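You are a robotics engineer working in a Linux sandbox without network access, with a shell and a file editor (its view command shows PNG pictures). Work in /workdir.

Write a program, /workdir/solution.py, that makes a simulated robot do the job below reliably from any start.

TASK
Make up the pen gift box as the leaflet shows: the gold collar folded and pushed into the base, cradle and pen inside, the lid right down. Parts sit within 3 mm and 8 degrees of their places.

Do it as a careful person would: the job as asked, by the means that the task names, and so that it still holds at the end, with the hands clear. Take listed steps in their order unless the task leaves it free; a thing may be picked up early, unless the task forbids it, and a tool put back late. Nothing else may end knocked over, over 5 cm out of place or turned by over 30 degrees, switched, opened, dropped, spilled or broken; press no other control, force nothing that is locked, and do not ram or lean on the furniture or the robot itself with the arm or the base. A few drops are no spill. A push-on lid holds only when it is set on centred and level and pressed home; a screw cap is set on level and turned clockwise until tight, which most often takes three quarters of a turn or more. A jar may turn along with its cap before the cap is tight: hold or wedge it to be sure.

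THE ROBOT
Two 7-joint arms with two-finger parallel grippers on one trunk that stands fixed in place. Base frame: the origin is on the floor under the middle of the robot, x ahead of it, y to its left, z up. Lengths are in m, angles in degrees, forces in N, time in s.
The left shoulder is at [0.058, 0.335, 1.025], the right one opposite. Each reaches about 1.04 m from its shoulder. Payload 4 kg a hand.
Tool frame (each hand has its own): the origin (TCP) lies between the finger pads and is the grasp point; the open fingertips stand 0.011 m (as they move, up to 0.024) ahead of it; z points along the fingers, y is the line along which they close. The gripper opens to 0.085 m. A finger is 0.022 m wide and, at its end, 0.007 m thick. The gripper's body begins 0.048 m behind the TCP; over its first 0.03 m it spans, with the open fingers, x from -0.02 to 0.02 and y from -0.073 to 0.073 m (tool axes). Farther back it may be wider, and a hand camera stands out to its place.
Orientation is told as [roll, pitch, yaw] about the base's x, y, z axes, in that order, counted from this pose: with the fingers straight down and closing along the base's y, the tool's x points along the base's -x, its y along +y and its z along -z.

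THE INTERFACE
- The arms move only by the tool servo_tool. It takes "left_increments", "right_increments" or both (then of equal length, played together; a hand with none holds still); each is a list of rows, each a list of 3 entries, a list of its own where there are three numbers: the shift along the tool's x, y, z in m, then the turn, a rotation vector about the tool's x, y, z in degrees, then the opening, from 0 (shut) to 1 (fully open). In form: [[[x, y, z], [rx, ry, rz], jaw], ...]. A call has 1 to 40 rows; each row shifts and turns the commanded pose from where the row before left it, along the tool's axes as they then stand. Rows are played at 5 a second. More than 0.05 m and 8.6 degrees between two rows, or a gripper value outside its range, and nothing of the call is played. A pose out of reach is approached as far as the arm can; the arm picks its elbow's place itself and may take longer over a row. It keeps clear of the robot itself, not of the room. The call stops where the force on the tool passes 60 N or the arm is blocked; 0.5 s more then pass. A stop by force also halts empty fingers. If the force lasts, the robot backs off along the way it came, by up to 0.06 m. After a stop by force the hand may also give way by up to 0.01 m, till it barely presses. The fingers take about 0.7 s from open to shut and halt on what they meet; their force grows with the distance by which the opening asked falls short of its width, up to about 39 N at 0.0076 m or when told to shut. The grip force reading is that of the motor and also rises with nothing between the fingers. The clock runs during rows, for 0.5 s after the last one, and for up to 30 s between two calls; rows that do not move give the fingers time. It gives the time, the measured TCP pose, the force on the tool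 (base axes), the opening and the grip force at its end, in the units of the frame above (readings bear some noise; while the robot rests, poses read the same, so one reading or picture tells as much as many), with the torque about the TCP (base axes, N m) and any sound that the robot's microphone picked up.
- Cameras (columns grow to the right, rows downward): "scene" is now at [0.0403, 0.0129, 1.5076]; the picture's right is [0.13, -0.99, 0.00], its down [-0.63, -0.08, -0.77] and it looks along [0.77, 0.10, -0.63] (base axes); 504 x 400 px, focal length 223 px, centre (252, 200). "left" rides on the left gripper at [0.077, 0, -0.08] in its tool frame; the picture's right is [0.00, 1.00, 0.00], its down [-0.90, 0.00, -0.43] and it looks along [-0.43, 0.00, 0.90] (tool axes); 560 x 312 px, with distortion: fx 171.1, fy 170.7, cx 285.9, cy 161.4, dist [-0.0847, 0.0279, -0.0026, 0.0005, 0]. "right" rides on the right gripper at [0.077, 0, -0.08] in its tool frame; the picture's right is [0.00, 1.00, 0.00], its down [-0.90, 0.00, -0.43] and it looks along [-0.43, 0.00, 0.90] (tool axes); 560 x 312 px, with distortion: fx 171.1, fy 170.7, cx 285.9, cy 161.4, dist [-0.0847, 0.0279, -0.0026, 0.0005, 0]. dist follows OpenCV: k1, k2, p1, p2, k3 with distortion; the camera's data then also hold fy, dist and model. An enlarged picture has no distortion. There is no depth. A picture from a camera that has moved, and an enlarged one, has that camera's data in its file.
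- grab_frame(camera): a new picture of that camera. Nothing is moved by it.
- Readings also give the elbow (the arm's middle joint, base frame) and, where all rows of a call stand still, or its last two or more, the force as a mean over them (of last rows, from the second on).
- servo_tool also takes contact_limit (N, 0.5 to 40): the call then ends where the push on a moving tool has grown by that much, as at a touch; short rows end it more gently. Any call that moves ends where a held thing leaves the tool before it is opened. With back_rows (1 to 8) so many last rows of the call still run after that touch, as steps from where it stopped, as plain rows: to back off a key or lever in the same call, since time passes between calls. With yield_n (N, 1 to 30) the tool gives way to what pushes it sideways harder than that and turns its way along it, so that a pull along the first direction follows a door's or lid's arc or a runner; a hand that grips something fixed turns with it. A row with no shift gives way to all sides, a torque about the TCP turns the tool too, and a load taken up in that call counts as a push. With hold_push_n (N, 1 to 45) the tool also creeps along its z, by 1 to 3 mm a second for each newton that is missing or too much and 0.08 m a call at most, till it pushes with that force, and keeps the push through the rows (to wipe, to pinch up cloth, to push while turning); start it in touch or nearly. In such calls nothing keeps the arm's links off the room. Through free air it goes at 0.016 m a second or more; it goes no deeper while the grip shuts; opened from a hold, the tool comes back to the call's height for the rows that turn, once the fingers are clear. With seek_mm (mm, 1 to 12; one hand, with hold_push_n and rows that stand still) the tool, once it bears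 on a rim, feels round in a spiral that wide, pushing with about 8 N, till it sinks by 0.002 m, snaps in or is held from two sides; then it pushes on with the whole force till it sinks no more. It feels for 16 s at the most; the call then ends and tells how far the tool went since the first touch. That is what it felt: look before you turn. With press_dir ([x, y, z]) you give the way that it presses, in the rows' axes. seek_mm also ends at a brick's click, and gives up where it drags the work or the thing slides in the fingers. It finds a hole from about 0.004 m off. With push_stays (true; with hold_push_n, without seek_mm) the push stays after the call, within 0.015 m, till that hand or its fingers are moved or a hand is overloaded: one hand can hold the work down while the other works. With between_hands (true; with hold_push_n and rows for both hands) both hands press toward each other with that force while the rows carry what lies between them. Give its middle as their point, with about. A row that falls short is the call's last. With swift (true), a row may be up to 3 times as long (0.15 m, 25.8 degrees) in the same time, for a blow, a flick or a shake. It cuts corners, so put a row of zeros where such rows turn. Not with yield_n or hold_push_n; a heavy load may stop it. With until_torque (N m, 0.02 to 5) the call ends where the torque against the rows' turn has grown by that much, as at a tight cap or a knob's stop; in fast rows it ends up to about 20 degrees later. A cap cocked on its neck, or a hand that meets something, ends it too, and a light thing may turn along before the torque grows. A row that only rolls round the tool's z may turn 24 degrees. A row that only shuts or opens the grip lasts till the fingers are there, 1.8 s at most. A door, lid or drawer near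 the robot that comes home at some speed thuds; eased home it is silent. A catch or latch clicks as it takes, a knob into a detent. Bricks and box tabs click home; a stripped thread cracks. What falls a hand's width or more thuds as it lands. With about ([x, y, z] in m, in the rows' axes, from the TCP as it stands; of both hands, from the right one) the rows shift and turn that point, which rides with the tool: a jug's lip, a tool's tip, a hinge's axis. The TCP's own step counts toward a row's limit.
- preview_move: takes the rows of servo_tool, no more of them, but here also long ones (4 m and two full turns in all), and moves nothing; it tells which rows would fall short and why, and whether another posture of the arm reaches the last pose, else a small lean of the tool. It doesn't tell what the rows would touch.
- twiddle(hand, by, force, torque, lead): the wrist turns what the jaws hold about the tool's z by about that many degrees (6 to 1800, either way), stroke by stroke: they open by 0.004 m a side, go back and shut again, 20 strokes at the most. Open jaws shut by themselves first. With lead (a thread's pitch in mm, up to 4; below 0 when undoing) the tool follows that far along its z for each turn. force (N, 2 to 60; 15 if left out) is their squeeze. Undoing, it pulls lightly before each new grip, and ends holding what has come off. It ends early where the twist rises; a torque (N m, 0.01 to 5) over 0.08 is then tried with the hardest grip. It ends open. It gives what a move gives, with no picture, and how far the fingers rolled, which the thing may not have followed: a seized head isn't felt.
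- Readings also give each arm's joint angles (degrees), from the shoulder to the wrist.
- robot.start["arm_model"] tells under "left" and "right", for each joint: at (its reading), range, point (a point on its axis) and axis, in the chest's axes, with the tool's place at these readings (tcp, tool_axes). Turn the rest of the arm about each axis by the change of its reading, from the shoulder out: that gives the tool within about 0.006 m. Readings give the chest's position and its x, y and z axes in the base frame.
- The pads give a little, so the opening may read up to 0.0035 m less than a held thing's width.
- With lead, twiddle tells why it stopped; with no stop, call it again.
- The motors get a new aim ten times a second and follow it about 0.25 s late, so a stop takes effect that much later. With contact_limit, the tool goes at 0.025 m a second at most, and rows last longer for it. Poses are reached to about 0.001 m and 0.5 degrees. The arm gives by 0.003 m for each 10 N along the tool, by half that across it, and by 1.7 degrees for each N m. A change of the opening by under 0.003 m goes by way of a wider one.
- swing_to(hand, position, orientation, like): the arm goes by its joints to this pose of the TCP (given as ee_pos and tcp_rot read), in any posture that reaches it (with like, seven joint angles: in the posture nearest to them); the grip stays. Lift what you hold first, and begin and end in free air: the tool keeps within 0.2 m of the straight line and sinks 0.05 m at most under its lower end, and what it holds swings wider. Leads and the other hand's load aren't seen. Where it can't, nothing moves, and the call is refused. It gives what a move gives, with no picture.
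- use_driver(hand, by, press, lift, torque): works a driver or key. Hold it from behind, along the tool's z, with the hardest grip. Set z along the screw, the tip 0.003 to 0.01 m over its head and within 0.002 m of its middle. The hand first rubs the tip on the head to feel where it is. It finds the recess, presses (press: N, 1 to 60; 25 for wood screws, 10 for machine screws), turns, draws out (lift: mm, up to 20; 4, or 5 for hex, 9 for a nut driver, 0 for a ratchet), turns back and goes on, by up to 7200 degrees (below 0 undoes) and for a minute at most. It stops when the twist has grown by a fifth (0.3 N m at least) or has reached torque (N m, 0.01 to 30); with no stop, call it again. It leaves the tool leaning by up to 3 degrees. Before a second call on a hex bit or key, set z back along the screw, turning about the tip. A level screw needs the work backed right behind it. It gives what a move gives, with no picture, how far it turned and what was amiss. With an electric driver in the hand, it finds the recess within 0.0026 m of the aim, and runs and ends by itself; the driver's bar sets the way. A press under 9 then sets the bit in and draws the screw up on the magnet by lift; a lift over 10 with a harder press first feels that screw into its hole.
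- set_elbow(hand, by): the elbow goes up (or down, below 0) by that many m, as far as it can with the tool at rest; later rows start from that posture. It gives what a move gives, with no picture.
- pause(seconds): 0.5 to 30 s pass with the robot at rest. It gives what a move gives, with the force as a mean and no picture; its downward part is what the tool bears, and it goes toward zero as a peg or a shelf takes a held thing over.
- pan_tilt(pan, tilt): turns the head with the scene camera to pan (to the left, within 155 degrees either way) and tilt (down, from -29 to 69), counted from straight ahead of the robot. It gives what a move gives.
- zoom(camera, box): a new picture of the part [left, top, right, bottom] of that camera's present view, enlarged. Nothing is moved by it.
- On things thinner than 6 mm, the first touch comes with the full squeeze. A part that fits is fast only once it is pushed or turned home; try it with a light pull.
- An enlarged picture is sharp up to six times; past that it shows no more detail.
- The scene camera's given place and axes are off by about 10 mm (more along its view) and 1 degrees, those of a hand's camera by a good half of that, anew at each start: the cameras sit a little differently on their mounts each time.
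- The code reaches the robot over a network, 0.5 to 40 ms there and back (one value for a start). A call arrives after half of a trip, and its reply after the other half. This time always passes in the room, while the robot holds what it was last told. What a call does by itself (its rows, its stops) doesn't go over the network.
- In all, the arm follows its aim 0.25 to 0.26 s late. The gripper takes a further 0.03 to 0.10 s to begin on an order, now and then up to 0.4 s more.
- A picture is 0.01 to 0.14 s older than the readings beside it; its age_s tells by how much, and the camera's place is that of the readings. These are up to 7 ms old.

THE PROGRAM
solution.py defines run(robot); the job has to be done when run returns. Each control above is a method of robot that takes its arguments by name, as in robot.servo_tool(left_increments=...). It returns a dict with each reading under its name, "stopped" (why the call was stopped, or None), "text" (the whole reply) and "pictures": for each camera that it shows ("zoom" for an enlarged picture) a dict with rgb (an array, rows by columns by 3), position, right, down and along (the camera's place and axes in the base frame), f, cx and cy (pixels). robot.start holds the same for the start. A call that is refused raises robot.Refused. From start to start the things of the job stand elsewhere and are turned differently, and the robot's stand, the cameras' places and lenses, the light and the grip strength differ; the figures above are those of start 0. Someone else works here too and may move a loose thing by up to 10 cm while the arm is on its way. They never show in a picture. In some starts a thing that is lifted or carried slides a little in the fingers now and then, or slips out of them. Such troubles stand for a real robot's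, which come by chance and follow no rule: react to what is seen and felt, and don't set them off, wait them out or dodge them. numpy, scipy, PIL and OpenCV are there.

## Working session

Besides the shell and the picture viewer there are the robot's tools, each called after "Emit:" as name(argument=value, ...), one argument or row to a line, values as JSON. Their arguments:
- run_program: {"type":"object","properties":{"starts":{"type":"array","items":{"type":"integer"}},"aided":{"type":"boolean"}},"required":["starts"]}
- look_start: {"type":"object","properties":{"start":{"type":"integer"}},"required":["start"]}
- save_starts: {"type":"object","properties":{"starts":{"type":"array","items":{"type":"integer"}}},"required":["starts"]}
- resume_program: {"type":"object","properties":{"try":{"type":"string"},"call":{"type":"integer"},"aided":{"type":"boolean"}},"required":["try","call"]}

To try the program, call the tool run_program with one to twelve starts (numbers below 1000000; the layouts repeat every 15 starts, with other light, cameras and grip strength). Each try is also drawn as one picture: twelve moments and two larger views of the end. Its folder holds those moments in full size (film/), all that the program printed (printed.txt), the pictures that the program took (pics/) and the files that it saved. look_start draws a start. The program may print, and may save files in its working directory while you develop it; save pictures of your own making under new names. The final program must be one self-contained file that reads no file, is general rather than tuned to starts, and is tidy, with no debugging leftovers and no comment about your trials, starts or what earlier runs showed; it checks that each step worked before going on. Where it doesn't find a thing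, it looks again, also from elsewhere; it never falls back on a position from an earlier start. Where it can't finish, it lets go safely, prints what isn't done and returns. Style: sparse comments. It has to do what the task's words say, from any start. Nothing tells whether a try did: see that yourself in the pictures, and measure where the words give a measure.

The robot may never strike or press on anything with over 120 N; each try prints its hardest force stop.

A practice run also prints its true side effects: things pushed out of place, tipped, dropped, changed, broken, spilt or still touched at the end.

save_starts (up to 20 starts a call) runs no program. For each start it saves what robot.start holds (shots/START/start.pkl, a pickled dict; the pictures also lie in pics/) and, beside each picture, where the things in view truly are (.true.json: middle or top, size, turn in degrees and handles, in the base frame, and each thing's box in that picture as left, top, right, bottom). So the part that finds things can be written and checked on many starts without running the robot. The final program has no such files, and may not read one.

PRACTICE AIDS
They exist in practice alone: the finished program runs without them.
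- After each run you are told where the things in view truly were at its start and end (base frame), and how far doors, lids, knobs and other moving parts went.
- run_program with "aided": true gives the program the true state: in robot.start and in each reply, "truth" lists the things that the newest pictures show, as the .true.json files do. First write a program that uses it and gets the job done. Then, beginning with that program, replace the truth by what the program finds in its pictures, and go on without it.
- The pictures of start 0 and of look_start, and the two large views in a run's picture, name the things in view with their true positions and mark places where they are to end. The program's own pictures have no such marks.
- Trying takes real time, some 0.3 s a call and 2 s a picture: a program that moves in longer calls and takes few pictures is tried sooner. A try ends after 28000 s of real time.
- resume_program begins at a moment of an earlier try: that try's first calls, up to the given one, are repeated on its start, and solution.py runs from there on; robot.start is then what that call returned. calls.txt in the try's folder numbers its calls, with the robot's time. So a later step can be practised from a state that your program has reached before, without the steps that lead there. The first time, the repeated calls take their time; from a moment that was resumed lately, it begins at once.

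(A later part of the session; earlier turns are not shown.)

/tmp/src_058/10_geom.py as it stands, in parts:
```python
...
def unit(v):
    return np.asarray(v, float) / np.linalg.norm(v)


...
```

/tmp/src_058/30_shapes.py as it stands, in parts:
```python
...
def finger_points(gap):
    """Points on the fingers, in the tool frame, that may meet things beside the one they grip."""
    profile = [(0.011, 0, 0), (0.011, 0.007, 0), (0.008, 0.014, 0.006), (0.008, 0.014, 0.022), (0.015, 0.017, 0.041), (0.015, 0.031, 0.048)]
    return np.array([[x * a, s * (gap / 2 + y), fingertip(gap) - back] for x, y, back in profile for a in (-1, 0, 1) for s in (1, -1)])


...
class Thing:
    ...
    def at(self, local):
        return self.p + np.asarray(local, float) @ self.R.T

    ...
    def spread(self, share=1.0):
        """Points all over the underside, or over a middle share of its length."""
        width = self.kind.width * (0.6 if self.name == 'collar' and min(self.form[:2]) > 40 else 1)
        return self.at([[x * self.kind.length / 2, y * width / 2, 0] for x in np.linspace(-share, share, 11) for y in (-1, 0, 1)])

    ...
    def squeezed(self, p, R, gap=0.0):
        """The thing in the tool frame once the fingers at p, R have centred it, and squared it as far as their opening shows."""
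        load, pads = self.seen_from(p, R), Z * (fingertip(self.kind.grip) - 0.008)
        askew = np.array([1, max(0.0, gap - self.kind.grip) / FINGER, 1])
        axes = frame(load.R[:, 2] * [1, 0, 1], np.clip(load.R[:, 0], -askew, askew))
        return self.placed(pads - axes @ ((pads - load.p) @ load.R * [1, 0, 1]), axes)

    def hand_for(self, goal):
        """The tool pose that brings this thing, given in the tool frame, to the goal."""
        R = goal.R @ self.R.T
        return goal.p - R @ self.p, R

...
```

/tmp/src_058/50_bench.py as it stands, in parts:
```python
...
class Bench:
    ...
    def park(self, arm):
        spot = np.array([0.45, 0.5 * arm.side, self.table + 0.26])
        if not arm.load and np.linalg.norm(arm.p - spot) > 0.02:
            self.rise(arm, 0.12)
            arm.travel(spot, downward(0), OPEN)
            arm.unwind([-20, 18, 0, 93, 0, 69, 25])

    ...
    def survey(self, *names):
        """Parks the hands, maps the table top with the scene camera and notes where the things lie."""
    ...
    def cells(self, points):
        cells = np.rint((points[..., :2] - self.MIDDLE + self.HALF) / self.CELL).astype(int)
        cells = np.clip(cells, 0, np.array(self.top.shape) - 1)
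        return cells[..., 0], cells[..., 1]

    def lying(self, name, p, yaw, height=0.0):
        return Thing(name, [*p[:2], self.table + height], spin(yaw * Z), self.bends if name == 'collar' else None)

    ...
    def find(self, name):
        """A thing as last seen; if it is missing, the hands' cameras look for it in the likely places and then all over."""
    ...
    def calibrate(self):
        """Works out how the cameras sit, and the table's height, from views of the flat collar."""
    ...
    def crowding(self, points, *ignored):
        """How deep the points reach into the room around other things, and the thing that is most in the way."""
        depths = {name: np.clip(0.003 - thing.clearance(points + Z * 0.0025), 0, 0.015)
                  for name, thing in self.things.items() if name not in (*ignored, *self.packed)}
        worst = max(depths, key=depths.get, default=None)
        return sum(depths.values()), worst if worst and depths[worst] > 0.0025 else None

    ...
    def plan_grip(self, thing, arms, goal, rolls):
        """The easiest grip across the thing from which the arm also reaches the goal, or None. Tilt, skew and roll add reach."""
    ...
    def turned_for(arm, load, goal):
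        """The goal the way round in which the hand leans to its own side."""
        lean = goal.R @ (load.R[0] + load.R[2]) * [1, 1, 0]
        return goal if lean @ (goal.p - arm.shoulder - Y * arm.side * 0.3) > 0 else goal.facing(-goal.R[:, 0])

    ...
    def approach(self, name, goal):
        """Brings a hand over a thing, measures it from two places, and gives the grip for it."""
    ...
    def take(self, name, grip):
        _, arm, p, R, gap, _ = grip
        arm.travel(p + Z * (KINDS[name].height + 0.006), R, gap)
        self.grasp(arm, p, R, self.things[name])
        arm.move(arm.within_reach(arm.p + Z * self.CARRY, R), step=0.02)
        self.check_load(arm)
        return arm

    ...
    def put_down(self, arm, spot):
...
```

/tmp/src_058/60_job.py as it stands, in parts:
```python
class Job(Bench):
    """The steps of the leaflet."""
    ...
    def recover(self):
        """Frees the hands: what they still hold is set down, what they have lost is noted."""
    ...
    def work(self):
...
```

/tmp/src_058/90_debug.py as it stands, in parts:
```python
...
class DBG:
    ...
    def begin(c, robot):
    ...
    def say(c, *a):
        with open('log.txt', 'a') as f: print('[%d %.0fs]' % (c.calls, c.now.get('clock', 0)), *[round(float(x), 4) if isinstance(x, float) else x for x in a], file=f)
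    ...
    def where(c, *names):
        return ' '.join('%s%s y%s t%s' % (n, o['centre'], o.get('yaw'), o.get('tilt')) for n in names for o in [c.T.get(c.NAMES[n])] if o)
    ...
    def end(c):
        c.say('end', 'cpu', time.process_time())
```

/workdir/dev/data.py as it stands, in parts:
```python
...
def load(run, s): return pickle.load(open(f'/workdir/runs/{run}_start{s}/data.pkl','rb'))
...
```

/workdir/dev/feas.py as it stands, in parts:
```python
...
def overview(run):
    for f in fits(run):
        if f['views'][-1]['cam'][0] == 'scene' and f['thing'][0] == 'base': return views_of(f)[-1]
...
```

View /tmp/t.png

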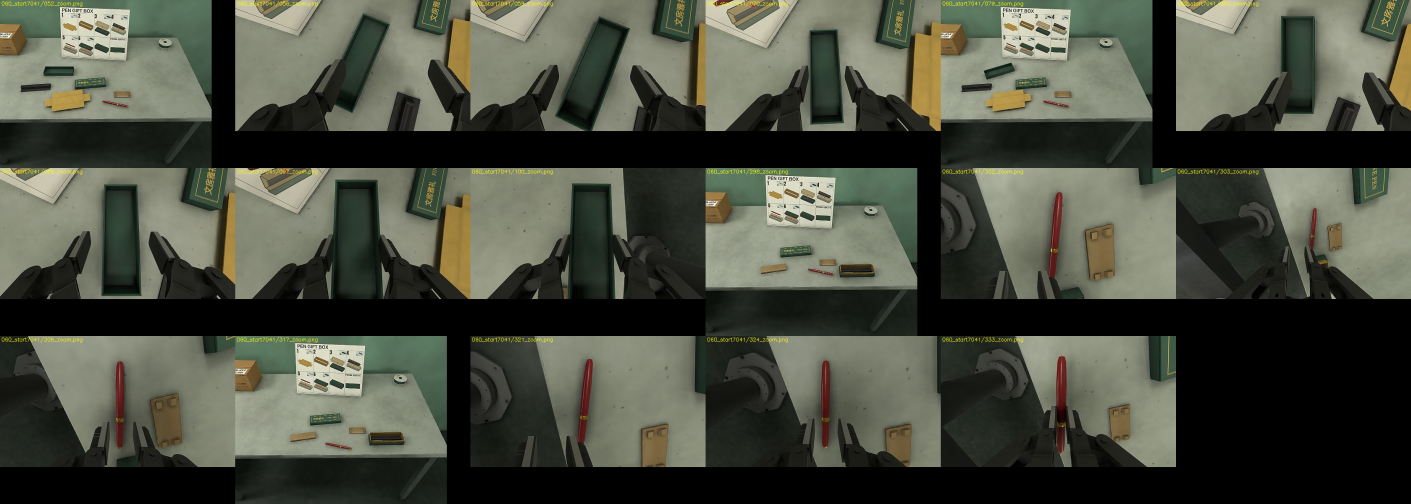

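Emit:
run_program(
  starts=[10014,11020,12026,13032,14038,15044,16050,17056,18062,19068,20074,21080],
  aided=false,
)

```text
start 10014: the program ran to its end; ended at 465 s after 361 calls; force stops 0; side effects: none; picture: runs/061_start10014/film.png
truly, at the start (base frame, m): pen box base middle [0.82, -0.001, 0.752], turned 60.0 degrees; gold card collar middle [0.665, 0.096, 0.753], turned -103.0 degrees; velvet pen cradle middle [0.786, 0.313, 0.751], turned 30.0 degrees; lacquer pen middle [0.609, -0.125, 0.75], turned -170.0 degrees; pen box lid middle [0.781, -0.239, 0.75], turned 72.0 degrees; pen rest middle [0.635, -0.108, 0.745], turned -91.0 degrees; gold card collar right wall middle [0.642, 0.0, 0.753], turned to -0.0 degrees (shut 90.0, open 0.0); gold card collar front wall middle [0.624, 0.106, 0.753], turned to -0.0 degrees (shut 90.0, open 0.0); gold card collar left wall middle [0.688, 0.192, 0.753], turned to -0.0 degrees (shut 90.0, open 0.0); gold card collar back wall middle [0.706, 0.087, 0.753], turned to -0.0 degrees (shut 90.0, open 0.0)
truly, at the end (base frame, m): pen box base middle [0.563, -0.256, 0.752], turned 89.0 degrees; gold card collar middle [0.563, -0.256, 0.744], turned -91.0 degrees; velvet pen cradle middle [0.563, -0.256, 0.755], turned -91.0 degrees; lacquer pen middle [0.563, -0.257, 0.767], turned -91.0 degrees; pen box lid middle [0.563, -0.256, 0.774], turned 89.0 degrees; gold card collar right wall middle [0.562, -0.338, 0.76], turned to 89.5 degrees (shut 90.0, open 0.0); gold card collar front wall middle [0.538, -0.256, 0.76], turned to 89.3 degrees (shut 90.0, open 0.0); gold card collar back wall middle [0.589, -0.256, 0.76], turned to 88.7 degrees (shut 90.0, open 0.0); gold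 card collar left wall middle [0.564, -0.173, 0.76], turned to 88.7 degrees (shut 90.0, open 0.0)
truly, parts that move: gold card collar right wall turns from 90 (shut) to 0 (open) degrees: -0 at the start, -4.4 to 101 on the way, 89.5 at the end; gold card collar front wall turns from 90 (shut) to 0 (open) degrees: -0 at the start, -0 to 89.5 on the way, 89.3 at the end; gold card collar left wall turns from 90 (shut) to 0 (open) degrees: -0 at the start, -4 to 88.7 on the way, 88.7 at the end; gold card collar back wall turns from 90 (shut) to 0 (open) degrees: -0 at the start, -0.8 to 89.8 on the way, 88.7 at the end
The gift box is made up.

start 11020: the program ran to its end; ended at 450 s after 344 calls; force stops 0; side effects: none; picture: runs/061_start11020/film.png
truly, at the start (base frame, m): pen box base middle [0.839, 0.035, 0.752], turned 93.0 degrees; gold card collar middle [0.667, 0.004, 0.753], turned -80.0 degrees; velvet pen cradle middle [0.628, 0.212, 0.751], turned 38.0 degrees; lacquer pen middle [0.608, -0.293, 0.746], turned -47.0 degrees; pen box lid middle [0.788, -0.258, 0.75], turned 150.0 degrees; pen rest middle [0.65, -0.2, 0.745], turned -90.0 degrees; gold card collar left wall middle [0.65, 0.101, 0.753], turned to -0.0 degrees (shut 90.0, open 0.0); gold card collar right wall middle [0.685, -0.093, 0.753], turned to -0.0 degrees (shut 90.0, open 0.0); gold card collar front wall middle [0.626, -0.004, 0.753], turned to -0.0 degrees (shut 90.0, open 0.0); gold card collar back wall middle [0.708, 0.011, 0.753], turned to -0.0 degrees (shut 90.0, open 0.0)
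truly, at the end (base frame, m): pen box base middle [0.575, -0.136, 0.752], turned 90.0 degrees; gold card collar middle [0.575, -0.135, 0.744], turned -90.0 degrees; velvet pen cradle middle [0.574, -0.135, 0.755], turned -90.0 degrees; lacquer pen middle [0.574, -0.136, 0.767], turned 90.0 degrees; pen box lid middle [0.575, -0.136, 0.774], turned -90.0 degrees; gold card collar right wall middle [0.576, -0.218, 0.76], turned to 88.3 degrees (shut 90.0, open 0.0); pen rest middle [0.65, -0.2, 0.745], turned -90.0 degrees; gold card collar front wall middle [0.55, -0.136, 0.76], turned to 89.6 degrees (shut 90.0, open 0.0)
truly, parts that move: gold card collar left wall turns from 90 (shut) to 0 (open) degrees: -0 at the start, -3.9 to 96.4 on the way, 89.8 at the end; gold card collar right wall turns from 90 (shut) to 0 (open) degrees: -0 at the start, -4.9 to 89.2 on the way, 88.3 at the end; gold card collar front wall turns from 90 (shut) to 0 (open) degrees: -0 at the start, -0 to 89.8 on the way, 89.6 at the end; gold card collar back wall turns from 90 (shut) to 0 (open) degrees: -0 at the start, -0.6 to 89.3 on the way, 88.4 at the end
The gift box is made up.

start 12026: the program ran to its end; ended at 454 s after 353 calls; force stops 0; side effects: none; picture: runs/061_start12026/film.png
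truly, at the start (base frame, m): pen box base middle [0.81, 0.165, 0.752], turned 12.0 degrees; gold card collar middle [0.626, 0.116, 0.753], turned -110.0 degrees; velvet pen cradle middle [0.741, 0.269, 0.751], turned -179.0 degrees; lacquer pen middle [0.623, -0.018, 0.746], turned 10.0 degrees; pen box lid middle [0.759, -0.014, 0.75], turned 76.0 degrees; pen rest middle [0.65, -0.15, 0.745], turned -90.0 degrees; gold card collar left wall middle [0.659, 0.209, 0.753], turned to -0.0 degrees (shut 90.0, open 0.0); gold card collar right wall middle [0.593, 0.023, 0.753], turned to -0.0 degrees (shut 90.0, open 0.0); gold card collar front wall middle [0.587, 0.13, 0.753], turned to -0.0 degrees (shut 90.0, open 0.0); gold card collar back wall middle [0.665, 0.102, 0.753], turned to -0.0 degrees (shut 90.0, open 0.0)
truly, at the end (base frame, m): pen box base middle [0.56, -0.153, 0.752], turned -90.0 degrees; gold card collar middle [0.56, -0.153, 0.744], turned -90.0 degrees; velvet pen cradle middle [0.56, -0.154, 0.755], turned 90.0 degrees; lacquer pen middle [0.56, -0.154, 0.767], turned 90.0 degrees; pen box lid middle [0.56, -0.154, 0.774], turned 90.0 degrees; gold card collar right wall middle [0.56, -0.236, 0.76], turned to 86.9 degrees (shut 90.0, open 0.0); gold card collar front wall middle [0.535, -0.153, 0.76], turned to 89.8 degrees (shut 90.0, open 0.0); gold card collar back wall middle [0.586, -0.153, 0.76], turned to 88.1 degrees (shut 90.0, open 0.0)
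truly, parts that move: gold card collar left wall turns from 90 (shut) to 0 (open) degrees: -0 at the start, -5 to 92.4 on the way, 91.8 at the end; gold card collar right wall turns from 90 (shut) to 0 (open) degrees: -0 at the start, -3.7 to 96.2 on the way, 86.9 at the end; gold card collar front wall turns from 90 (shut) to 0 (open) degrees: -0 at the start, -0 to 90.6 on the way, 89.8 at the end; gold card collar back wall turns from 90 (shut) to 0 (open) degrees: -0 at the start, -0.7 to 89 on the way, 88.1 at the end
The gift box is made up.

start 13032: the program ran to its end; ended at 541 s after 404 calls; force stops 0; side effects: none; picture: runs/061_start13032/film.png
truly, at the start (base frame, m): pen box base middle [0.816, -0.023, 0.752], turned 159.0 degrees; gold card collar middle [0.604, 0.068, 0.753], turned -83.0 degrees; velvet pen cradle middle [0.82, 0.154, 0.751], turned -38.0 degrees; lacquer pen middle [0.592, -0.17, 0.749], turned 154.0 degrees; pen box lid middle [0.758, -0.244, 0.75], turned -67.0 degrees; gold card collar left wall middle [0.593, 0.166, 0.753], turned to -0.0 degrees (shut 90.0, open 0.0); gold card collar front wall middle [0.563, 0.063, 0.753], turned to -0.0 degrees (shut 90.0, open 0.0); gold card collar back wall middle [0.646, 0.073, 0.753], turned to -0.0 degrees (shut 90.0, open 0.0); pen rest middle [0.629, -0.181, 0.745], turned -102.0 degrees; gold card collar right wall middle [0.616, -0.03, 0.753], turned to -0.0 degrees (shut 90.0, open 0.0)
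truly, at the end (base frame, m): pen box base middle [0.702, -0.03, 0.752], turned 90.0 degrees; gold card collar middle [0.702, -0.03, 0.744], turned -90.0 degrees; velvet pen cradle middle [0.702, -0.031, 0.755], turned -90.0 degrees; lacquer pen middle [0.702, -0.03, 0.767], turned 90.0 degrees; pen box lid middle [0.702, -0.03, 0.774], turned 90.0 degrees; pen rest middle [0.629, -0.181, 0.745], turned -102.0 degrees
truly, parts that move: gold card collar left wall turns from 90 (shut) to 0 (open) degrees: -0 at the start, -3.6 to 97 on the way, 89 at the end; gold card collar front wall turns from 90 (shut) to 0 (open) degrees: -0 at the start, -0 to 90 on the way, 88.5 at the end; gold card collar back wall turns from 90 (shut) to 0 (open) degrees: -0 at the start, -0 to 90 on the way, 89.5 at the end; gold card collar right wall turns from 90 (shut) to 0 (open) degrees: -0 at the start, -4.6 to 89.2 on the way, 89.1 at the end
cradle: stopped in row 7 (left hand): the held thing left the tool; the commanded pose is now the measured one
The gift box is made up.

start 14038: the program ran to its end; ended at 459 s after 358 calls; force stops 0; side effects: none; picture: runs/061_start14038/film.png
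truly, at the start (base frame, m): pen box base middle [0.833, 0.131, 0.752], turned -118.0 degrees; gold card collar middle [0.613, 0.1, 0.753], turned -70.0 degrees; velvet pen cradle middle [0.68, 0.367, 0.751], turned 81.0 degrees; lacquer pen middle [0.578, -0.132, 0.746], turned -141.0 degrees; pen box lid middle [0.784, -0.208, 0.75], turned -95.0 degrees; gold card collar left wall middle [0.579, 0.192, 0.753], turned to -0.0 degrees (shut 90.0, open 0.0); gold card collar front wall middle [0.574, 0.085, 0.753], turned to -0.0 degrees (shut 90.0, open 0.0); pen rest middle [0.65, -0.15, 0.745], turned -90.0 degrees; gold card collar right wall middle [0.648, 0.007, 0.753], turned to -0.0 degrees (shut 90.0, open 0.0); gold card collar back wall middle [0.652, 0.114, 0.753], turned to -0.0 degrees (shut 90.0, open 0.0)
truly, at the end (base frame, m): pen box base middle [0.585, -0.285, 0.752], turned -75.0 degrees; gold card collar middle [0.585, -0.284, 0.744], turned -75.0 degrees; velvet pen cradle middle [0.586, -0.285, 0.755], turned -76.0 degrees; lacquer pen middle [0.586, -0.285, 0.767], turned -76.0 degrees; pen box lid middle [0.585, -0.285, 0.774], turned -75.0 degrees; gold card collar right wall middle [0.606, -0.364, 0.76], turned to 88.7 degrees (shut 90.0, open 0.0); gold card collar front wall middle [0.561, -0.291, 0.76], turned to 89.3 degrees (shut 90.0, open 0.0); gold card collar back wall middle [0.61, -0.278, 0.76], turned to 88.7 degrees (shut 90.0, open 0.0); gold card collar left wall middle [0.564, -0.205, 0.76], turned to 89.5 degrees (shut 90.0, open 0.0)
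truly, parts that move: gold card collar left wall turns from 90 (shut) to 0 (open) degrees: -0 at the start, -4.4 to 100.1 on the way, 89.5 at the end; gold card collar front wall turns from 90 (shut) to 0 (open) degrees: -0 at the start, -0 to 89.7 on the way, 89.3 at the end; gold card collar right wall turns from 90 (shut) to 0 (open) degrees: -0 at the start, -4.9 to 88.7 on the way, 88.7 at the end; gold card collar back wall turns from 90 (shut) to 0 (open) degrees: -0 at the start, -0 to 89.8 on the way, 88.7 at the end
The gift box is made up.

start 15044: the program ran to its end; ended at 508 s after 375 calls; force stops 0; side effects: none; picture: runs/061_start15044/film.png
truly, at the start (base frame, m): pen box base middle [0.801, -0.074, 0.752], turned 57.0 degrees; gold card collar middle [0.603, -0.003, 0.753], turned -103.0 degrees; velvet pen cradle middle [0.758, 0.21, 0.751], turned 52.0 degrees; lacquer pen middle [0.592, -0.154, 0.746], turned 13.0 degrees; pen box lid middle [0.872, -0.271, 0.75], turned 23.0 degrees; gold card collar right wall middle [0.58, -0.1, 0.753], turned to -0.0 degrees (shut 90.0, open 0.0); pen rest middle [0.65, -0.25, 0.745], turned -90.0 degrees; gold card collar front wall middle [0.562, 0.006, 0.753], turned to -0.0 degrees (shut 90.0, open 0.0); gold card collar left wall middle [0.625, 0.093, 0.753], turned to -0.0 degrees (shut 90.0, open 0.0); gold card collar back wall middle [0.643, -0.013, 0.753], turned to -0.0 degrees (shut 90.0, open 0.0)
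truly, at the end (base frame, m): pen box base middle [0.581, 0.239, 0.752], turned 89.0 degrees; gold card collar middle [0.582, 0.239, 0.744], turned -91.0 degrees; velvet pen cradle middle [0.581, 0.239, 0.755], turned -91.0 degrees; lacquer pen middle [0.581, 0.24, 0.767], turned -91.0 degrees; pen box lid middle [0.581, 0.239, 0.774], turned 89.0 degrees; gold card collar left wall middle [0.582, 0.321, 0.76], turned to 89.3 degrees (shut 90.0, open 0.0); gold card collar front wall middle [0.556, 0.239, 0.76], turned to 88.8 degrees (shut 90.0, open 0.0); gold card collar back wall middle [0.607, 0.239, 0.76], turned to 89.2 degrees (shut 90.0, open 0.0); pen rest middle [0.65, -0.25, 0.745], turned -90.0 degrees; gold card collar right wall middle [0.581, 0.156, 0.76], turned to 88.8 degrees (shut 90.0, open 0.0)
truly, parts that move: gold card collar right wall turns from 90 (shut) to 0 (open) degrees: -0 at the start, -3.7 to 101.5 on the way, 88.8 at the end; gold card collar front wall turns from 90 (shut) to 0 (open) degrees: -0 at the start, -0 to 88.9 on the way, 88.8 at the end; gold card collar left wall turns from 90 (shut) to 0 (open) degrees: -0 at the start, -4.2 to 89.5 on the way, 89.3 at the end; gold card collar back wall turns from 90 (shut) to 0 (open) degrees: -0 at the start, -1.1 to 90.1 on the way, 89.2 at the end
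The gift box is made up.

start 16050: the program ran to its end; ended at 500 s after 388 calls; force stops 0; side effects: none; picture: runs/061_start16050/film.png
truly, at the start (base frame, m): pen box base middle [0.802, 0.118, 0.752], turned 177.0 degrees; gold card collar middle [0.627, 0.102, 0.753], turned -102.0 degrees; velvet pen cradle middle [0.744, 0.383, 0.751], turned 143.0 degrees; lacquer pen middle [0.565, -0.086, 0.746], turned 129.0 degrees; pen box lid middle [0.849, -0.25, 0.75], turned 36.0 degrees; gold card collar left wall middle [0.648, 0.199, 0.753], turned to -0.0 degrees (shut 90.0, open 0.0); gold card collar front wall middle [0.586, 0.111, 0.753], turned to -0.0 degrees (shut 90.0, open 0.0); gold card collar right wall middle [0.605, 0.006, 0.753], turned to -0.0 degrees (shut 90.0, open 0.0); pen rest middle [0.65, -0.2, 0.745], turned -90.0 degrees; gold card collar back wall middle [0.668, 0.093, 0.753], turned to -0.0 degrees (shut 90.0, open 0.0)
truly, at the end (base frame, m): pen box base middle [0.707, -0.017, 0.752], turned 90.0 degrees; gold card collar middle [0.707, -0.016, 0.744], turned -90.0 degrees; velvet pen cradle middle [0.707, -0.016, 0.755], turned 91.0 degrees; lacquer pen middle [0.707, -0.016, 0.767], turned 91.0 degrees; pen box lid middle [0.707, -0.017, 0.774], turned 90.0 degrees; pen rest middle [0.65, -0.2, 0.745], turned -90.0 degrees
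truly, parts that move: gold card collar left wall turns from 90 (shut) to 0 (open) degrees: -0 at the start, -4.6 to 91 on the way, 90.5 at the end; gold card collar front wall turns from 90 (shut) to 0 (open) degrees: -0 at the start, -0 to 93.2 on the way, 89.6 at the end; gold card collar right wall turns from 90 (shut) to 0 (open) degrees: -0 at the start, -3.6 to 100.5 on the way, 87.8 at the end; gold card collar back wall turns from 90 (shut) to 0 (open) degrees: -0 at the start, -0.5 to 88.8 on the way, 88.4 at the end
The gift box is made up.

start 17056: the program ran to its end; ended at 467 s after 361 calls; force stops 0; side effects: none; picture: runs/061_start17056/film.png
truly, at the start (base frame, m): pen box base middle [0.817, 0.106, 0.752], turned 122.0 degrees; gold card collar middle [0.658, 0.16, 0.753], turned -80.0 degrees; velvet pen cradle middle [0.771, 0.315, 0.751], turned -175.0 degrees; lacquer pen middle [0.764, -0.237, 0.746], turned -12.0 degrees; pen box lid middle [0.715, -0.032, 0.75], turned 177.0 degrees; gold card collar left wall middle [0.641, 0.258, 0.753], turned to -0.0 degrees (shut 90.0, open 0.0); gold card collar front wall middle [0.617, 0.153, 0.753], turned to -0.0 degrees (shut 90.0, open 0.0); gold card collar back wall middle [0.699, 0.168, 0.753], turned to -0.0 degrees (shut 90.0, open 0.0); gold card collar right wall middle [0.675, 0.063, 0.753], turned to -0.0 degrees (shut 90.0, open 0.0); pen rest middle [0.65, -0.2, 0.745], turned -90.0 degrees
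truly, at the end (base frame, m): pen box base middle [0.564, -0.031, 0.752], turned 90.0 degrees; gold card collar middle [0.564, -0.032, 0.744], turned -90.0 degrees; velvet pen cradle middle [0.564, -0.031, 0.755], turned 90.0 degrees; lacquer pen middle [0.564, -0.032, 0.767], turned 90.0 degrees; pen box lid middle [0.564, -0.031, 0.774], turned 90.0 degrees; pen rest middle [0.65, -0.2, 0.745], turned -90.0 degrees
truly, parts that move: gold card collar left wall turns from 90 (shut) to 0 (open) degrees: -0 at the start, -3.7 to 96 on the way, 88.1 at the end; gold card collar front wall turns from 90 (shut) to 0 (open) degrees: -0 at the start, -0 to 89.7 on the way, 89.1 at the end; gold card collar back wall turns from 90 (shut) to 0 (open) degrees: -0 at the start, -0.3 to 89.6 on the way, 88.9 at the end; gold card collar right wall turns from 90 (shut) to 0 (open) degrees: -0 at the start, -4.8 to 91 on the way, 90 at the end
The gift box is made up.

start 18062: the program ran to its end; ended at 519 s after 396 calls; force stops 0; side effects: none; picture: runs/061_start18062/film.png
truly, at the start (base frame, m): pen box base middle [0.856, 0.149, 0.752], turned 171.0 degrees; gold card collar middle [0.664, 0.11, 0.753], turned -88.0 degrees; velvet pen cradle middle [0.762, 0.315, 0.751], turned -126.0 degrees; lacquer pen middle [0.657, -0.12, 0.746], turned -118.0 degrees; pen box lid middle [0.848, -0.008, 0.75], turned 45.0 degrees; gold card collar left wall middle [0.661, 0.209, 0.753], turned to -0.0 degrees (shut 90.0, open 0.0); gold card collar front wall middle [0.623, 0.109, 0.753], turned to -0.0 degrees (shut 90.0, open 0.0); gold card collar right wall middle [0.668, 0.012, 0.753], turned to -0.0 degrees (shut 90.0, open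 0.0); gold card collar back wall middle [0.706, 0.112, 0.753], turned to -0.0 degrees (shut 90.0, open 0.0); pen rest middle [0.7, -0.15, 0.745], turned -90.0 degrees
truly, at the end (base frame, m): pen box base middle [0.617, -0.046, 0.752], turned 75.0 degrees; gold card collar middle [0.618, -0.045, 0.744], turned -105.0 degrees; velvet pen cradle middle [0.618, -0.046, 0.755], turned 75.0 degrees; lacquer pen middle [0.618, -0.045, 0.767], turned -105.0 degrees; pen box lid middle [0.617, -0.046, 0.774], turned 75.0 degrees
truly, parts that move: gold card collar left wall turns from 90 (shut) to 0 (open) degrees: -0 at the start, -3.5 to 97 on the way, 90 at the end; gold card collar front wall turns from 90 (shut) to 0 (open) degrees: -0 at the start, -0 to 89.2 on the way, 88.1 at the end; gold card collar right wall turns from 90 (shut) to 0 (open) degrees: -0 at the start, -4.3 to 88.4 on the way, 88.1 at the end; gold card collar back wall turns from 90 (shut) to 0 (open) degrees: -0 at the start, -1.3 to 91.3 on the way, 89.8 at the end
The gift box is made up.

start 19068: the program ran to its end; ended at 471 s after 357 calls; force stops 0; side effects: none; picture: runs/061_start19068/film.png
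truly, at the start (base frame, m): pen box base middle [0.832, 0.013, 0.752], turned 120.0 degrees; gold card collar middle [0.684, -0.04, 0.753], turned -106.0 degrees; velvet pen cradle middle [0.768, 0.297, 0.751], turned 122.0 degrees; lacquer pen middle [0.568, -0.2, 0.751], turned -85.0 degrees; pen box lid middle [0.787, -0.297, 0.75], turned 130.0 degrees; pen rest middle [0.568, -0.2, 0.745], turned -85.0 degrees; gold card collar right wall middle [0.656, -0.135, 0.753], turned to -0.0 degrees (shut 90.0, open 0.0); gold card collar front wall middle [0.644, -0.028, 0.753], turned to -0.0 degrees (shut 90.0, open 0.0); gold card collar left wall middle [0.711, 0.055, 0.753], turned to -0.0 degrees (shut 90.0, open 0.0)
truly, at the end (base frame, m): pen box base middle [0.582, 0.029, 0.752], turned 75.0 degrees; gold card collar middle [0.582, 0.029, 0.744], turned -105.0 degrees; velvet pen cradle middle [0.583, 0.029, 0.755], turned 75.0 degrees; lacquer pen middle [0.582, 0.029, 0.767], turned 75.0 degrees; pen box lid middle [0.582, 0.03, 0.774], turned -105.0 degrees; pen rest middle [0.57, -0.201, 0.745], turned -85.0 degrees
truly, parts that move: gold card collar right wall turns from 90 (shut) to 0 (open) degrees: -0 at the start, -3.9 to 97.6 on the way, 89.5 at the end; gold card collar front wall turns from 90 (shut) to 0 (open) degrees: -0 at the start, -0 to 89.5 on the way, 88.9 at the end; gold card collar left wall turns from 90 (shut) to 0 (open) degrees: -0 at the start, -4.6 to 89 on the way, 88.6 at the end; gold card collar back wall turns from 90 (shut) to 0 (open) degrees: -0 at the start, -0 to 89.6 on the way, 89.1 at the end
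The gift box is made up.

start 20074: the program ran to its end; ended at 452 s after 351 calls; force stops 0; side effects: none; picture: runs/061_start20074/film.png
truly, at the start (base frame, m): pen box base middle [0.816, 0.15, 0.752], turned -13.0 degrees; gold card collar middle [0.65, 0.148, 0.753], turned -86.0 degrees; velvet pen cradle middle [0.737, 0.35, 0.751], turned -135.0 degrees; lacquer pen middle [0.628, -0.245, 0.746], turned -38.0 degrees; pen box lid middle [0.781, -0.044, 0.75], turned 50.0 degrees; pen rest middle [0.63, -0.132, 0.745], turned -104.0 degrees; gold card collar left wall middle [0.642, 0.246, 0.753], turned to -0.0 degrees (shut 90.0, open 0.0); gold card collar front wall middle [0.608, 0.144, 0.753], turned to -0.0 degrees (shut 90.0, open 0.0); gold card collar right wall middle [0.657, 0.049, 0.753], turned to -0.0 degrees (shut 90.0, open 0.0); gold card collar back wall middle [0.691, 0.151, 0.753], turned to -0.0 degrees (shut 90.0, open 0.0)
truly, at the end (base frame, m): pen box base middle [0.574, -0.031, 0.752], turned -89.0 degrees; gold card collar middle [0.574, -0.03, 0.744], turned -89.0 degrees; velvet pen cradle middle [0.574, -0.031, 0.755], turned 91.0 degrees; lacquer pen middle [0.574, -0.031, 0.767], turned 91.0 degrees; pen box lid middle [0.575, -0.031, 0.774], turned 91.0 degrees
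truly, parts that move: gold card collar left wall turns from 90 (shut) to 0 (open) degrees: -0 at the start, -3.7 to 100.6 on the way, 89.8 at the end; gold card collar front wall turns from 90 (shut) to 0 (open) degrees: -0 at the start, -0 to 90.1 on the way, 90 at the end; gold card collar right wall turns from 90 (shut) to 0 (open) degrees: -0 at the start, -4.7 to 88.4 on the way, 88.3 at the end; gold card collar back wall turns from 90 (shut) to 0 (open) degrees: -0 at the start, -1 to 88.7 on the way, 88 at the end
The gift box is made up.

start 21080: the program ran to its end; ended at 532 s after 409 calls; force stops 0; side effects: none; picture: runs/061_start21080/film.png
truly, at the start (base frame, m): pen box base middle [0.812, 0.073, 0.752], turned -173.0 degrees; gold card collar middle [0.641, 0.072, 0.753], turned -89.0 degrees; velvet pen cradle middle [0.723, 0.323, 0.751], turned -127.0 degrees; lacquer pen middle [0.542, -0.189, 0.746], turned 88.0 degrees; pen box lid middle [0.835, -0.244, 0.75], turned 94.0 degrees; pen rest middle [0.618, -0.127, 0.745], turned -78.0 degrees; gold card collar left wall middle [0.64, 0.171, 0.753], turned to -0.0 degrees (shut 90.0, open 0.0); gold card collar front wall middle [0.599, 0.072, 0.753], turned to -0.0 degrees (shut 90.0, open 0.0); gold card collar back wall middle [0.683, 0.073, 0.753], turned to -0.0 degrees (shut 90.0, open 0.0); gold card collar right wall middle [0.642, -0.026, 0.753], turned to -0.0 degrees (shut 90.0, open 0.0)
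truly, at the end (base frame, m): pen box base middle [0.583, 0.272, 0.752], turned 75.0 degrees; gold card collar middle [0.584, 0.272, 0.744], turned -105.0 degrees; velvet pen cradle middle [0.584, 0.273, 0.755], turned 75.0 degrees; lacquer pen middle [0.584, 0.273, 0.767], turned 75.0 degrees; pen box lid middle [0.583, 0.271, 0.774], turned 75.0 degrees; gold card collar left wall middle [0.605, 0.351, 0.76], turned to 91.3 degrees (shut 90.0, open 0.0); gold card collar front wall middle [0.559, 0.279, 0.76], turned to 88.7 degrees (shut 90.0, open 0.0); gold card collar back wall middle [0.608, 0.265, 0.76], turned to 89.3 degrees (shut 90.0, open 0.0); gold card collar right wall middle [0.562, 0.192, 0.76], turned to 87.2 degrees (shut 90.0, open 0.0)
truly, parts that move: gold card collar left wall turns from 90 (shut) to 0 (open) degrees: -0 at the start, -4.7 to 91.5 on the way, 91.3 at the end; gold card collar front wall turns from 90 (shut) to 0 (open) degrees: -0 at the start, -0 to 88.8 on the way, 88.7 at the end; gold card collar back wall turns from 90 (shut) to 0 (open) degrees: -0 at the start, -0.7 to 89.5 on the way, 89.3 at the end; gold card collar right wall turns from 90 (shut) to 0 (open) degrees: -0 at the start, -4.5 to 101.2 on the way, 87.2 at the end
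pen: something beside the pen is under the fingers
The gift box is made up.
```

```bash
cd /workdir; cat dev/feas.py | head -70; cat dev/build.py; python3 - <<'E'
import json,glob,numpy as np
R={}
for s in range(15):
    f=glob.glob(f'/workdir/shots/{s}/pics/000_scene.true.json')
    if not f: continue
    d=json.load(open(f[0]))
    for o in (d if isinstance(d,list) else d.get('things',d.values())):
        if 'wall' not in o['name']: R.setdefault(o['name'],[]).append(o['centre'][:2])
for k,v in R.items(): v=np.array(v); print(k,len(v),v.min(0),v.max(0))
E
```

```text
import sys, collections
from dev.lib import *
class Fake:
    class Refused(Exception): pass
def overview(run):
    for f in fits(run):
        if f['views'][-1]['cam'][0] == 'scene' and f['thing'][0] == 'base': return views_of(f)[-1]
runs = sorted(glob.glob('/workdir/runs/054_start*'))
OV = [(int(r.split('start')[-1]) % 15, overview(r.split('/')[-1])) for r in runs[:6]]
def rect(t):
    L, W = {'collar': (0.2304, 0.1164)}.get(t.name, (t.kind.length, t.kind.width))
    return np.array([t.at([a*L/2, b*W/2, 0])[:2] for a, b in ((1,1),(1,-1),(-1,-1),(-1,1))])
def gap(a, b):
    best = -1
    for P, Q in ((a, b), (b, a)):
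        for i in range(4):
            e = P[(i+1) % 4]-P[i]; n = unit([e[1], -e[0]]); n = n*np.sign(n @ (P[i]-P.mean(0)))
            best = max(best, ((Q-P[i]) @ n).min())
    return best
def layout(rng, job):
    while True:
        cy = rng.uniform(-0.14, 0.2); T = {}
        def put(n, x, y, yaw, h=0.0, tries=60):
            for _ in range(tries):
                t = job.lying(n, [rng.uniform(*x), rng.uniform(*y)], rng.uniform(*yaw), h)
                if all(gap(rect(t), rect(o)) > 0.012 for o in T.values()) and rect(t)[:, 0].max() < 0.95 and rect(t)[:, 0].min() > 0.48: T[n] = t; return True
        if (put('collar', (0.59, 0.7), (cy, cy), (-112, -68), BLOCK_HEIGHT) and put('rest', (0.56, 0.7), (cy-0.37, cy-0.17), (-105, -75)) and put('base', (0.74, 0.87), (cy-0.11, cy+0.11), (0, 360))
            and put('lid', (0.71, 0.88), (max(-0.42, cy-0.37), cy-0.1), (0, 360)) and put('cradle', (0.62, 0.83), (cy+0.08, min(0.42, cy+0.35)), (0, 360)) and put('pen', (0.53, 0.77), (max(-0.38, cy-0.4), cy-0.12), (0, 360))):
            T['support'] = job.lying('support', T['collar'].p, T['collar'].yaw)
            return T
def survey(job, view, top0):
    grid = job.grid(job.table); px = view.project(grid)
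    among = [s for t in job.things.values() for s in solids(t.name, t.parts())]
    sub = px[::2, ::2]
    hit = (view.first_hit(among, sub.reshape(-1, 2))[0] >= 0).reshape(sub.shape[:2])
    hit = cv2.dilate(cv2.resize(hit.astype(np.uint8), px.shape[1::-1], interpolation=cv2.INTER_NEAREST), np.ones((2, 2)))
    job.top = top0; job.bare = (top0 & (hit == 0) & ((grid[..., 0] < 0.9) | (np.abs(grid[..., 1]) > 0.3))).astype(np.uint8); job.overview = view
def trial(seed):
    rng = np.random.default_rng(seed); s, view = OV[seed % len(OV)]
    robot = Fake(); robot.start = pickle.load(open(f'/workdir/shots/{s}/start.pkl', 'rb'))
    job = Job(robot); px = view.project(job.grid(0.74))
    bare = cv2.morphologyEx(((view.sample(view.maps['table'], px) > 0.5) & view.shows(px)).astype(np.uint8), cv2.MORPH_CLOSE, np.ones((2, 2)))
    o, _ = cv2.findContours(bare, cv2.RETR_EXTERNAL, cv2.CHAIN_APPROX_SIMPLE)
    top = cv2.fillConvexPoly(np.zeros_like(bare), cv2.convexHull(max(o, key=cv2.contourArea)), 1)
    job.things = layout(rng, job); ev = []; first = dict(job.things)
    def grip(name, goal):
        g = job.choose_grip(job.things[name], goal, job.arms)
        if g and abs(g.R[2, 1]) > 0.02: ev.append('roll-%s-%.0f' % (name, np.degrees(abs(g.R[2, 1]))))
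        if g is None: raise Setback(name + ' out of reach')
        return g
    def shift(name):
        spot = job.free_spot(name, job.handy); g = grip(name, spot)
        if g.awkward and g.awkward != name: ev.append(f'shift-{name}-blocked-by-{g.awkward}')
        job.things[name] = job.things[name].placed(spot.p, spot.R); ev.append('shift-' + name)
    def prepare():
        survey(job, view, top)
        if job.working_reach(job.things[job.box]) < 0.003: shift(job.box); survey(job, view, top)
    try:
        prepare()
        g, _, _ = job.plan_edge_grip(job.things['collar'], job.arms)
        if g.awkward: ev.append('edge-blocked-' + g.awkward)
        b = job.things.pop('base'); del job.things['collar']; job.box = 'box'; job.things['box'] = Thing('box', b.p, b.R)
        for name in ('cradle', 'pen', 'lid'):
            prepare()
            g = grip(name, job.goal_for(name))
            if g.awkward in (job.box, *SEATS) and job.movable(g.awkward):
                shift(g.awkward); g = grip(name, job.goal_for(name))
            if g.awkward: ev.append(f'{name}-blocked-by-{g.awkward}')
            job.things[name] = job.seated(name); job.packed.append(name)
    except Setback as why:
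import glob, sys, re
final = 'final' in sys.argv
files = sorted(glob.glob('/workdir/dev/src/[1-8]*.py')) + ([] if final else ['/workdir/dev/src/90_debug.py'])
s = ''.join(open(f).read() for f in files)
if final: s = ''.join(l for l in s.splitlines(True) if '#DBG' not in l)
for extra in sys.argv[1:]:
    if extra.endswith('.py'): s += '\n' + open(extra).read()
open('/workdir/solution.py', 'w').write(s.rstrip('\n') + '\n')
compile(s, 'solution.py', 'exec'); print(len(s.splitlines()), 'lines')
pen box base 15 [ 0.752 -0.098] [0.856 0.268]
gold card collar 15 [ 0.603 -0.107] [0.684 0.186]
velvet pen cradle 15 [0.628 0.154] [0.82  0.383]
lacquer pen 15 [ 0.542 -0.321] [ 0.764 -0.018]
pen box lid 15 [ 0.715 -0.39 ] [0.872 0.076]
pen rest 15 [ 0.568 -0.32 ] [ 0.7 -0.1]
```

```bash
cd /workdir; cat > dev/shuffle.py <<'E'
def rect(t):
    L, W = {'collar': (0.2304, 0.1164)}.get(t.name, (t.kind.length, t.kind.width))
    return np.array([t.at([a*L/2, b*W/2, 0])[:2] for a, b in ((1,1),(1,-1),(-1,-1),(-1,1))])
def rect_gap(a, b):
    best = -1
    for P, Q in ((a, b), (b, a)):
        for i in range(4):
            e = P[(i+1) % 4]-P[i]; n = unit([e[1], -e[0]]); n = n*np.sign(n @ (P[i]-P.mean(0)))
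            best = max(best, ((Q-P[i]) @ n).min())
    return best
def run(robot):
    DBG.begin(robot)
    job = Job(robot)
    rng = np.random.default_rng(int(abs(sum(robot.start['pictures']['scene']['position'])) * 1e6) + int(robot.start['pictures']['scene']['rgb'].sum()))
    job.calibrate(); job.survey('base', 'collar', 'cradle', 'pen', 'lid')
    cy = job.things['collar'].p[1]
    RANGE = {'base': ((0.74, 0.87), (cy-0.13, cy+0.13)), 'lid': ((0.70, 0.88), (max(-0.42, cy-0.37), cy-0.1)),
             'cradle': ((0.6, 0.83), (cy+0.08, min(0.42, cy+0.35))), 'pen': ((0.53, 0.78), (max(-0.38, cy-0.4), cy-0.12))}
    for name in rng.permutation(list(RANGE)):
        name = str(name)
        try:
            thing = job.find(name); found = []; tight = rng.random() < 0.5
            for _ in range(400):
                spot = job.lying(name, [rng.uniform(*r) for r in RANGE[name]], rng.uniform(0, 360))
                g = min(rect_gap(rect(spot), rect(o)) for k, o in job.things.items() if k not in (name, 'support'))
                pts = spot.spread(); far = pts[pts[:, 0] > 0.9]
                if g < 0.012 or (tight and g > 0.03) or pts[:, 0].min() < 0.49 or pts[:, 0].max() > 0.95 or (len(far) and not job.bare[job.cells(far + X * 0.02)].all()): continue
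                grip = job.plan_grip(thing, job.arms, spot, (0,))
                if not grip: continue
                load = thing.squeezed(grip.p, grip.R); p, R = load.hand_for(job.turned_for(grip.arm, load, spot))
                if not job.crowding(p + finger_points(thing.kind.grip + 0.008) @ R.T, name)[1]: break
            else: continue
            arm = job.take(name, job.approach(name, spot)); job.put_down(arm, spot); job.park(arm)
        except Setback as why:
            DBG.say('shuffle setback', name, why); job.recover(); job.survey('base', 'collar', 'cradle', 'pen', 'lid')
    job.survey()
    DBG.say('SHUFFLED', DBG.where('base', 'collar', 'cradle', 'pen', 'lid'))
    cv2.imwrite('shuffled.png', job.overview.rgb.astype(np.uint8)[..., ::-1])
    robot.start.update({k: v for k, v in job.rig.now.items() if k not in ('pictures', 'arm_model')})
    Job(robot).work()
    DBG.end()
E
python3 dev/build.py dev/shuffle.py; cat dev/sum.py
```

```text
1932 lines
import sys, glob, re
pat = sys.argv[2] if len(sys.argv) > 2 else 'SETBACK|MOVED|STOP|NOTE|DONE lid'
for d in sorted(glob.glob(f'/workdir/runs/{sys.argv[1]}*'), key=lambda d: (d.split('_start')[0], int(d.split('start')[1]))):
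    print('--', d.split('/')[-1])
    try: L = [l for l in open(d+'/log.txt') if re.search(pat, l)]
    except OSError: continue
    for l in L[:int(sys.argv[3]) if len(sys.argv) > 3 else 12]: print('  ', l.rstrip()[:200])
```

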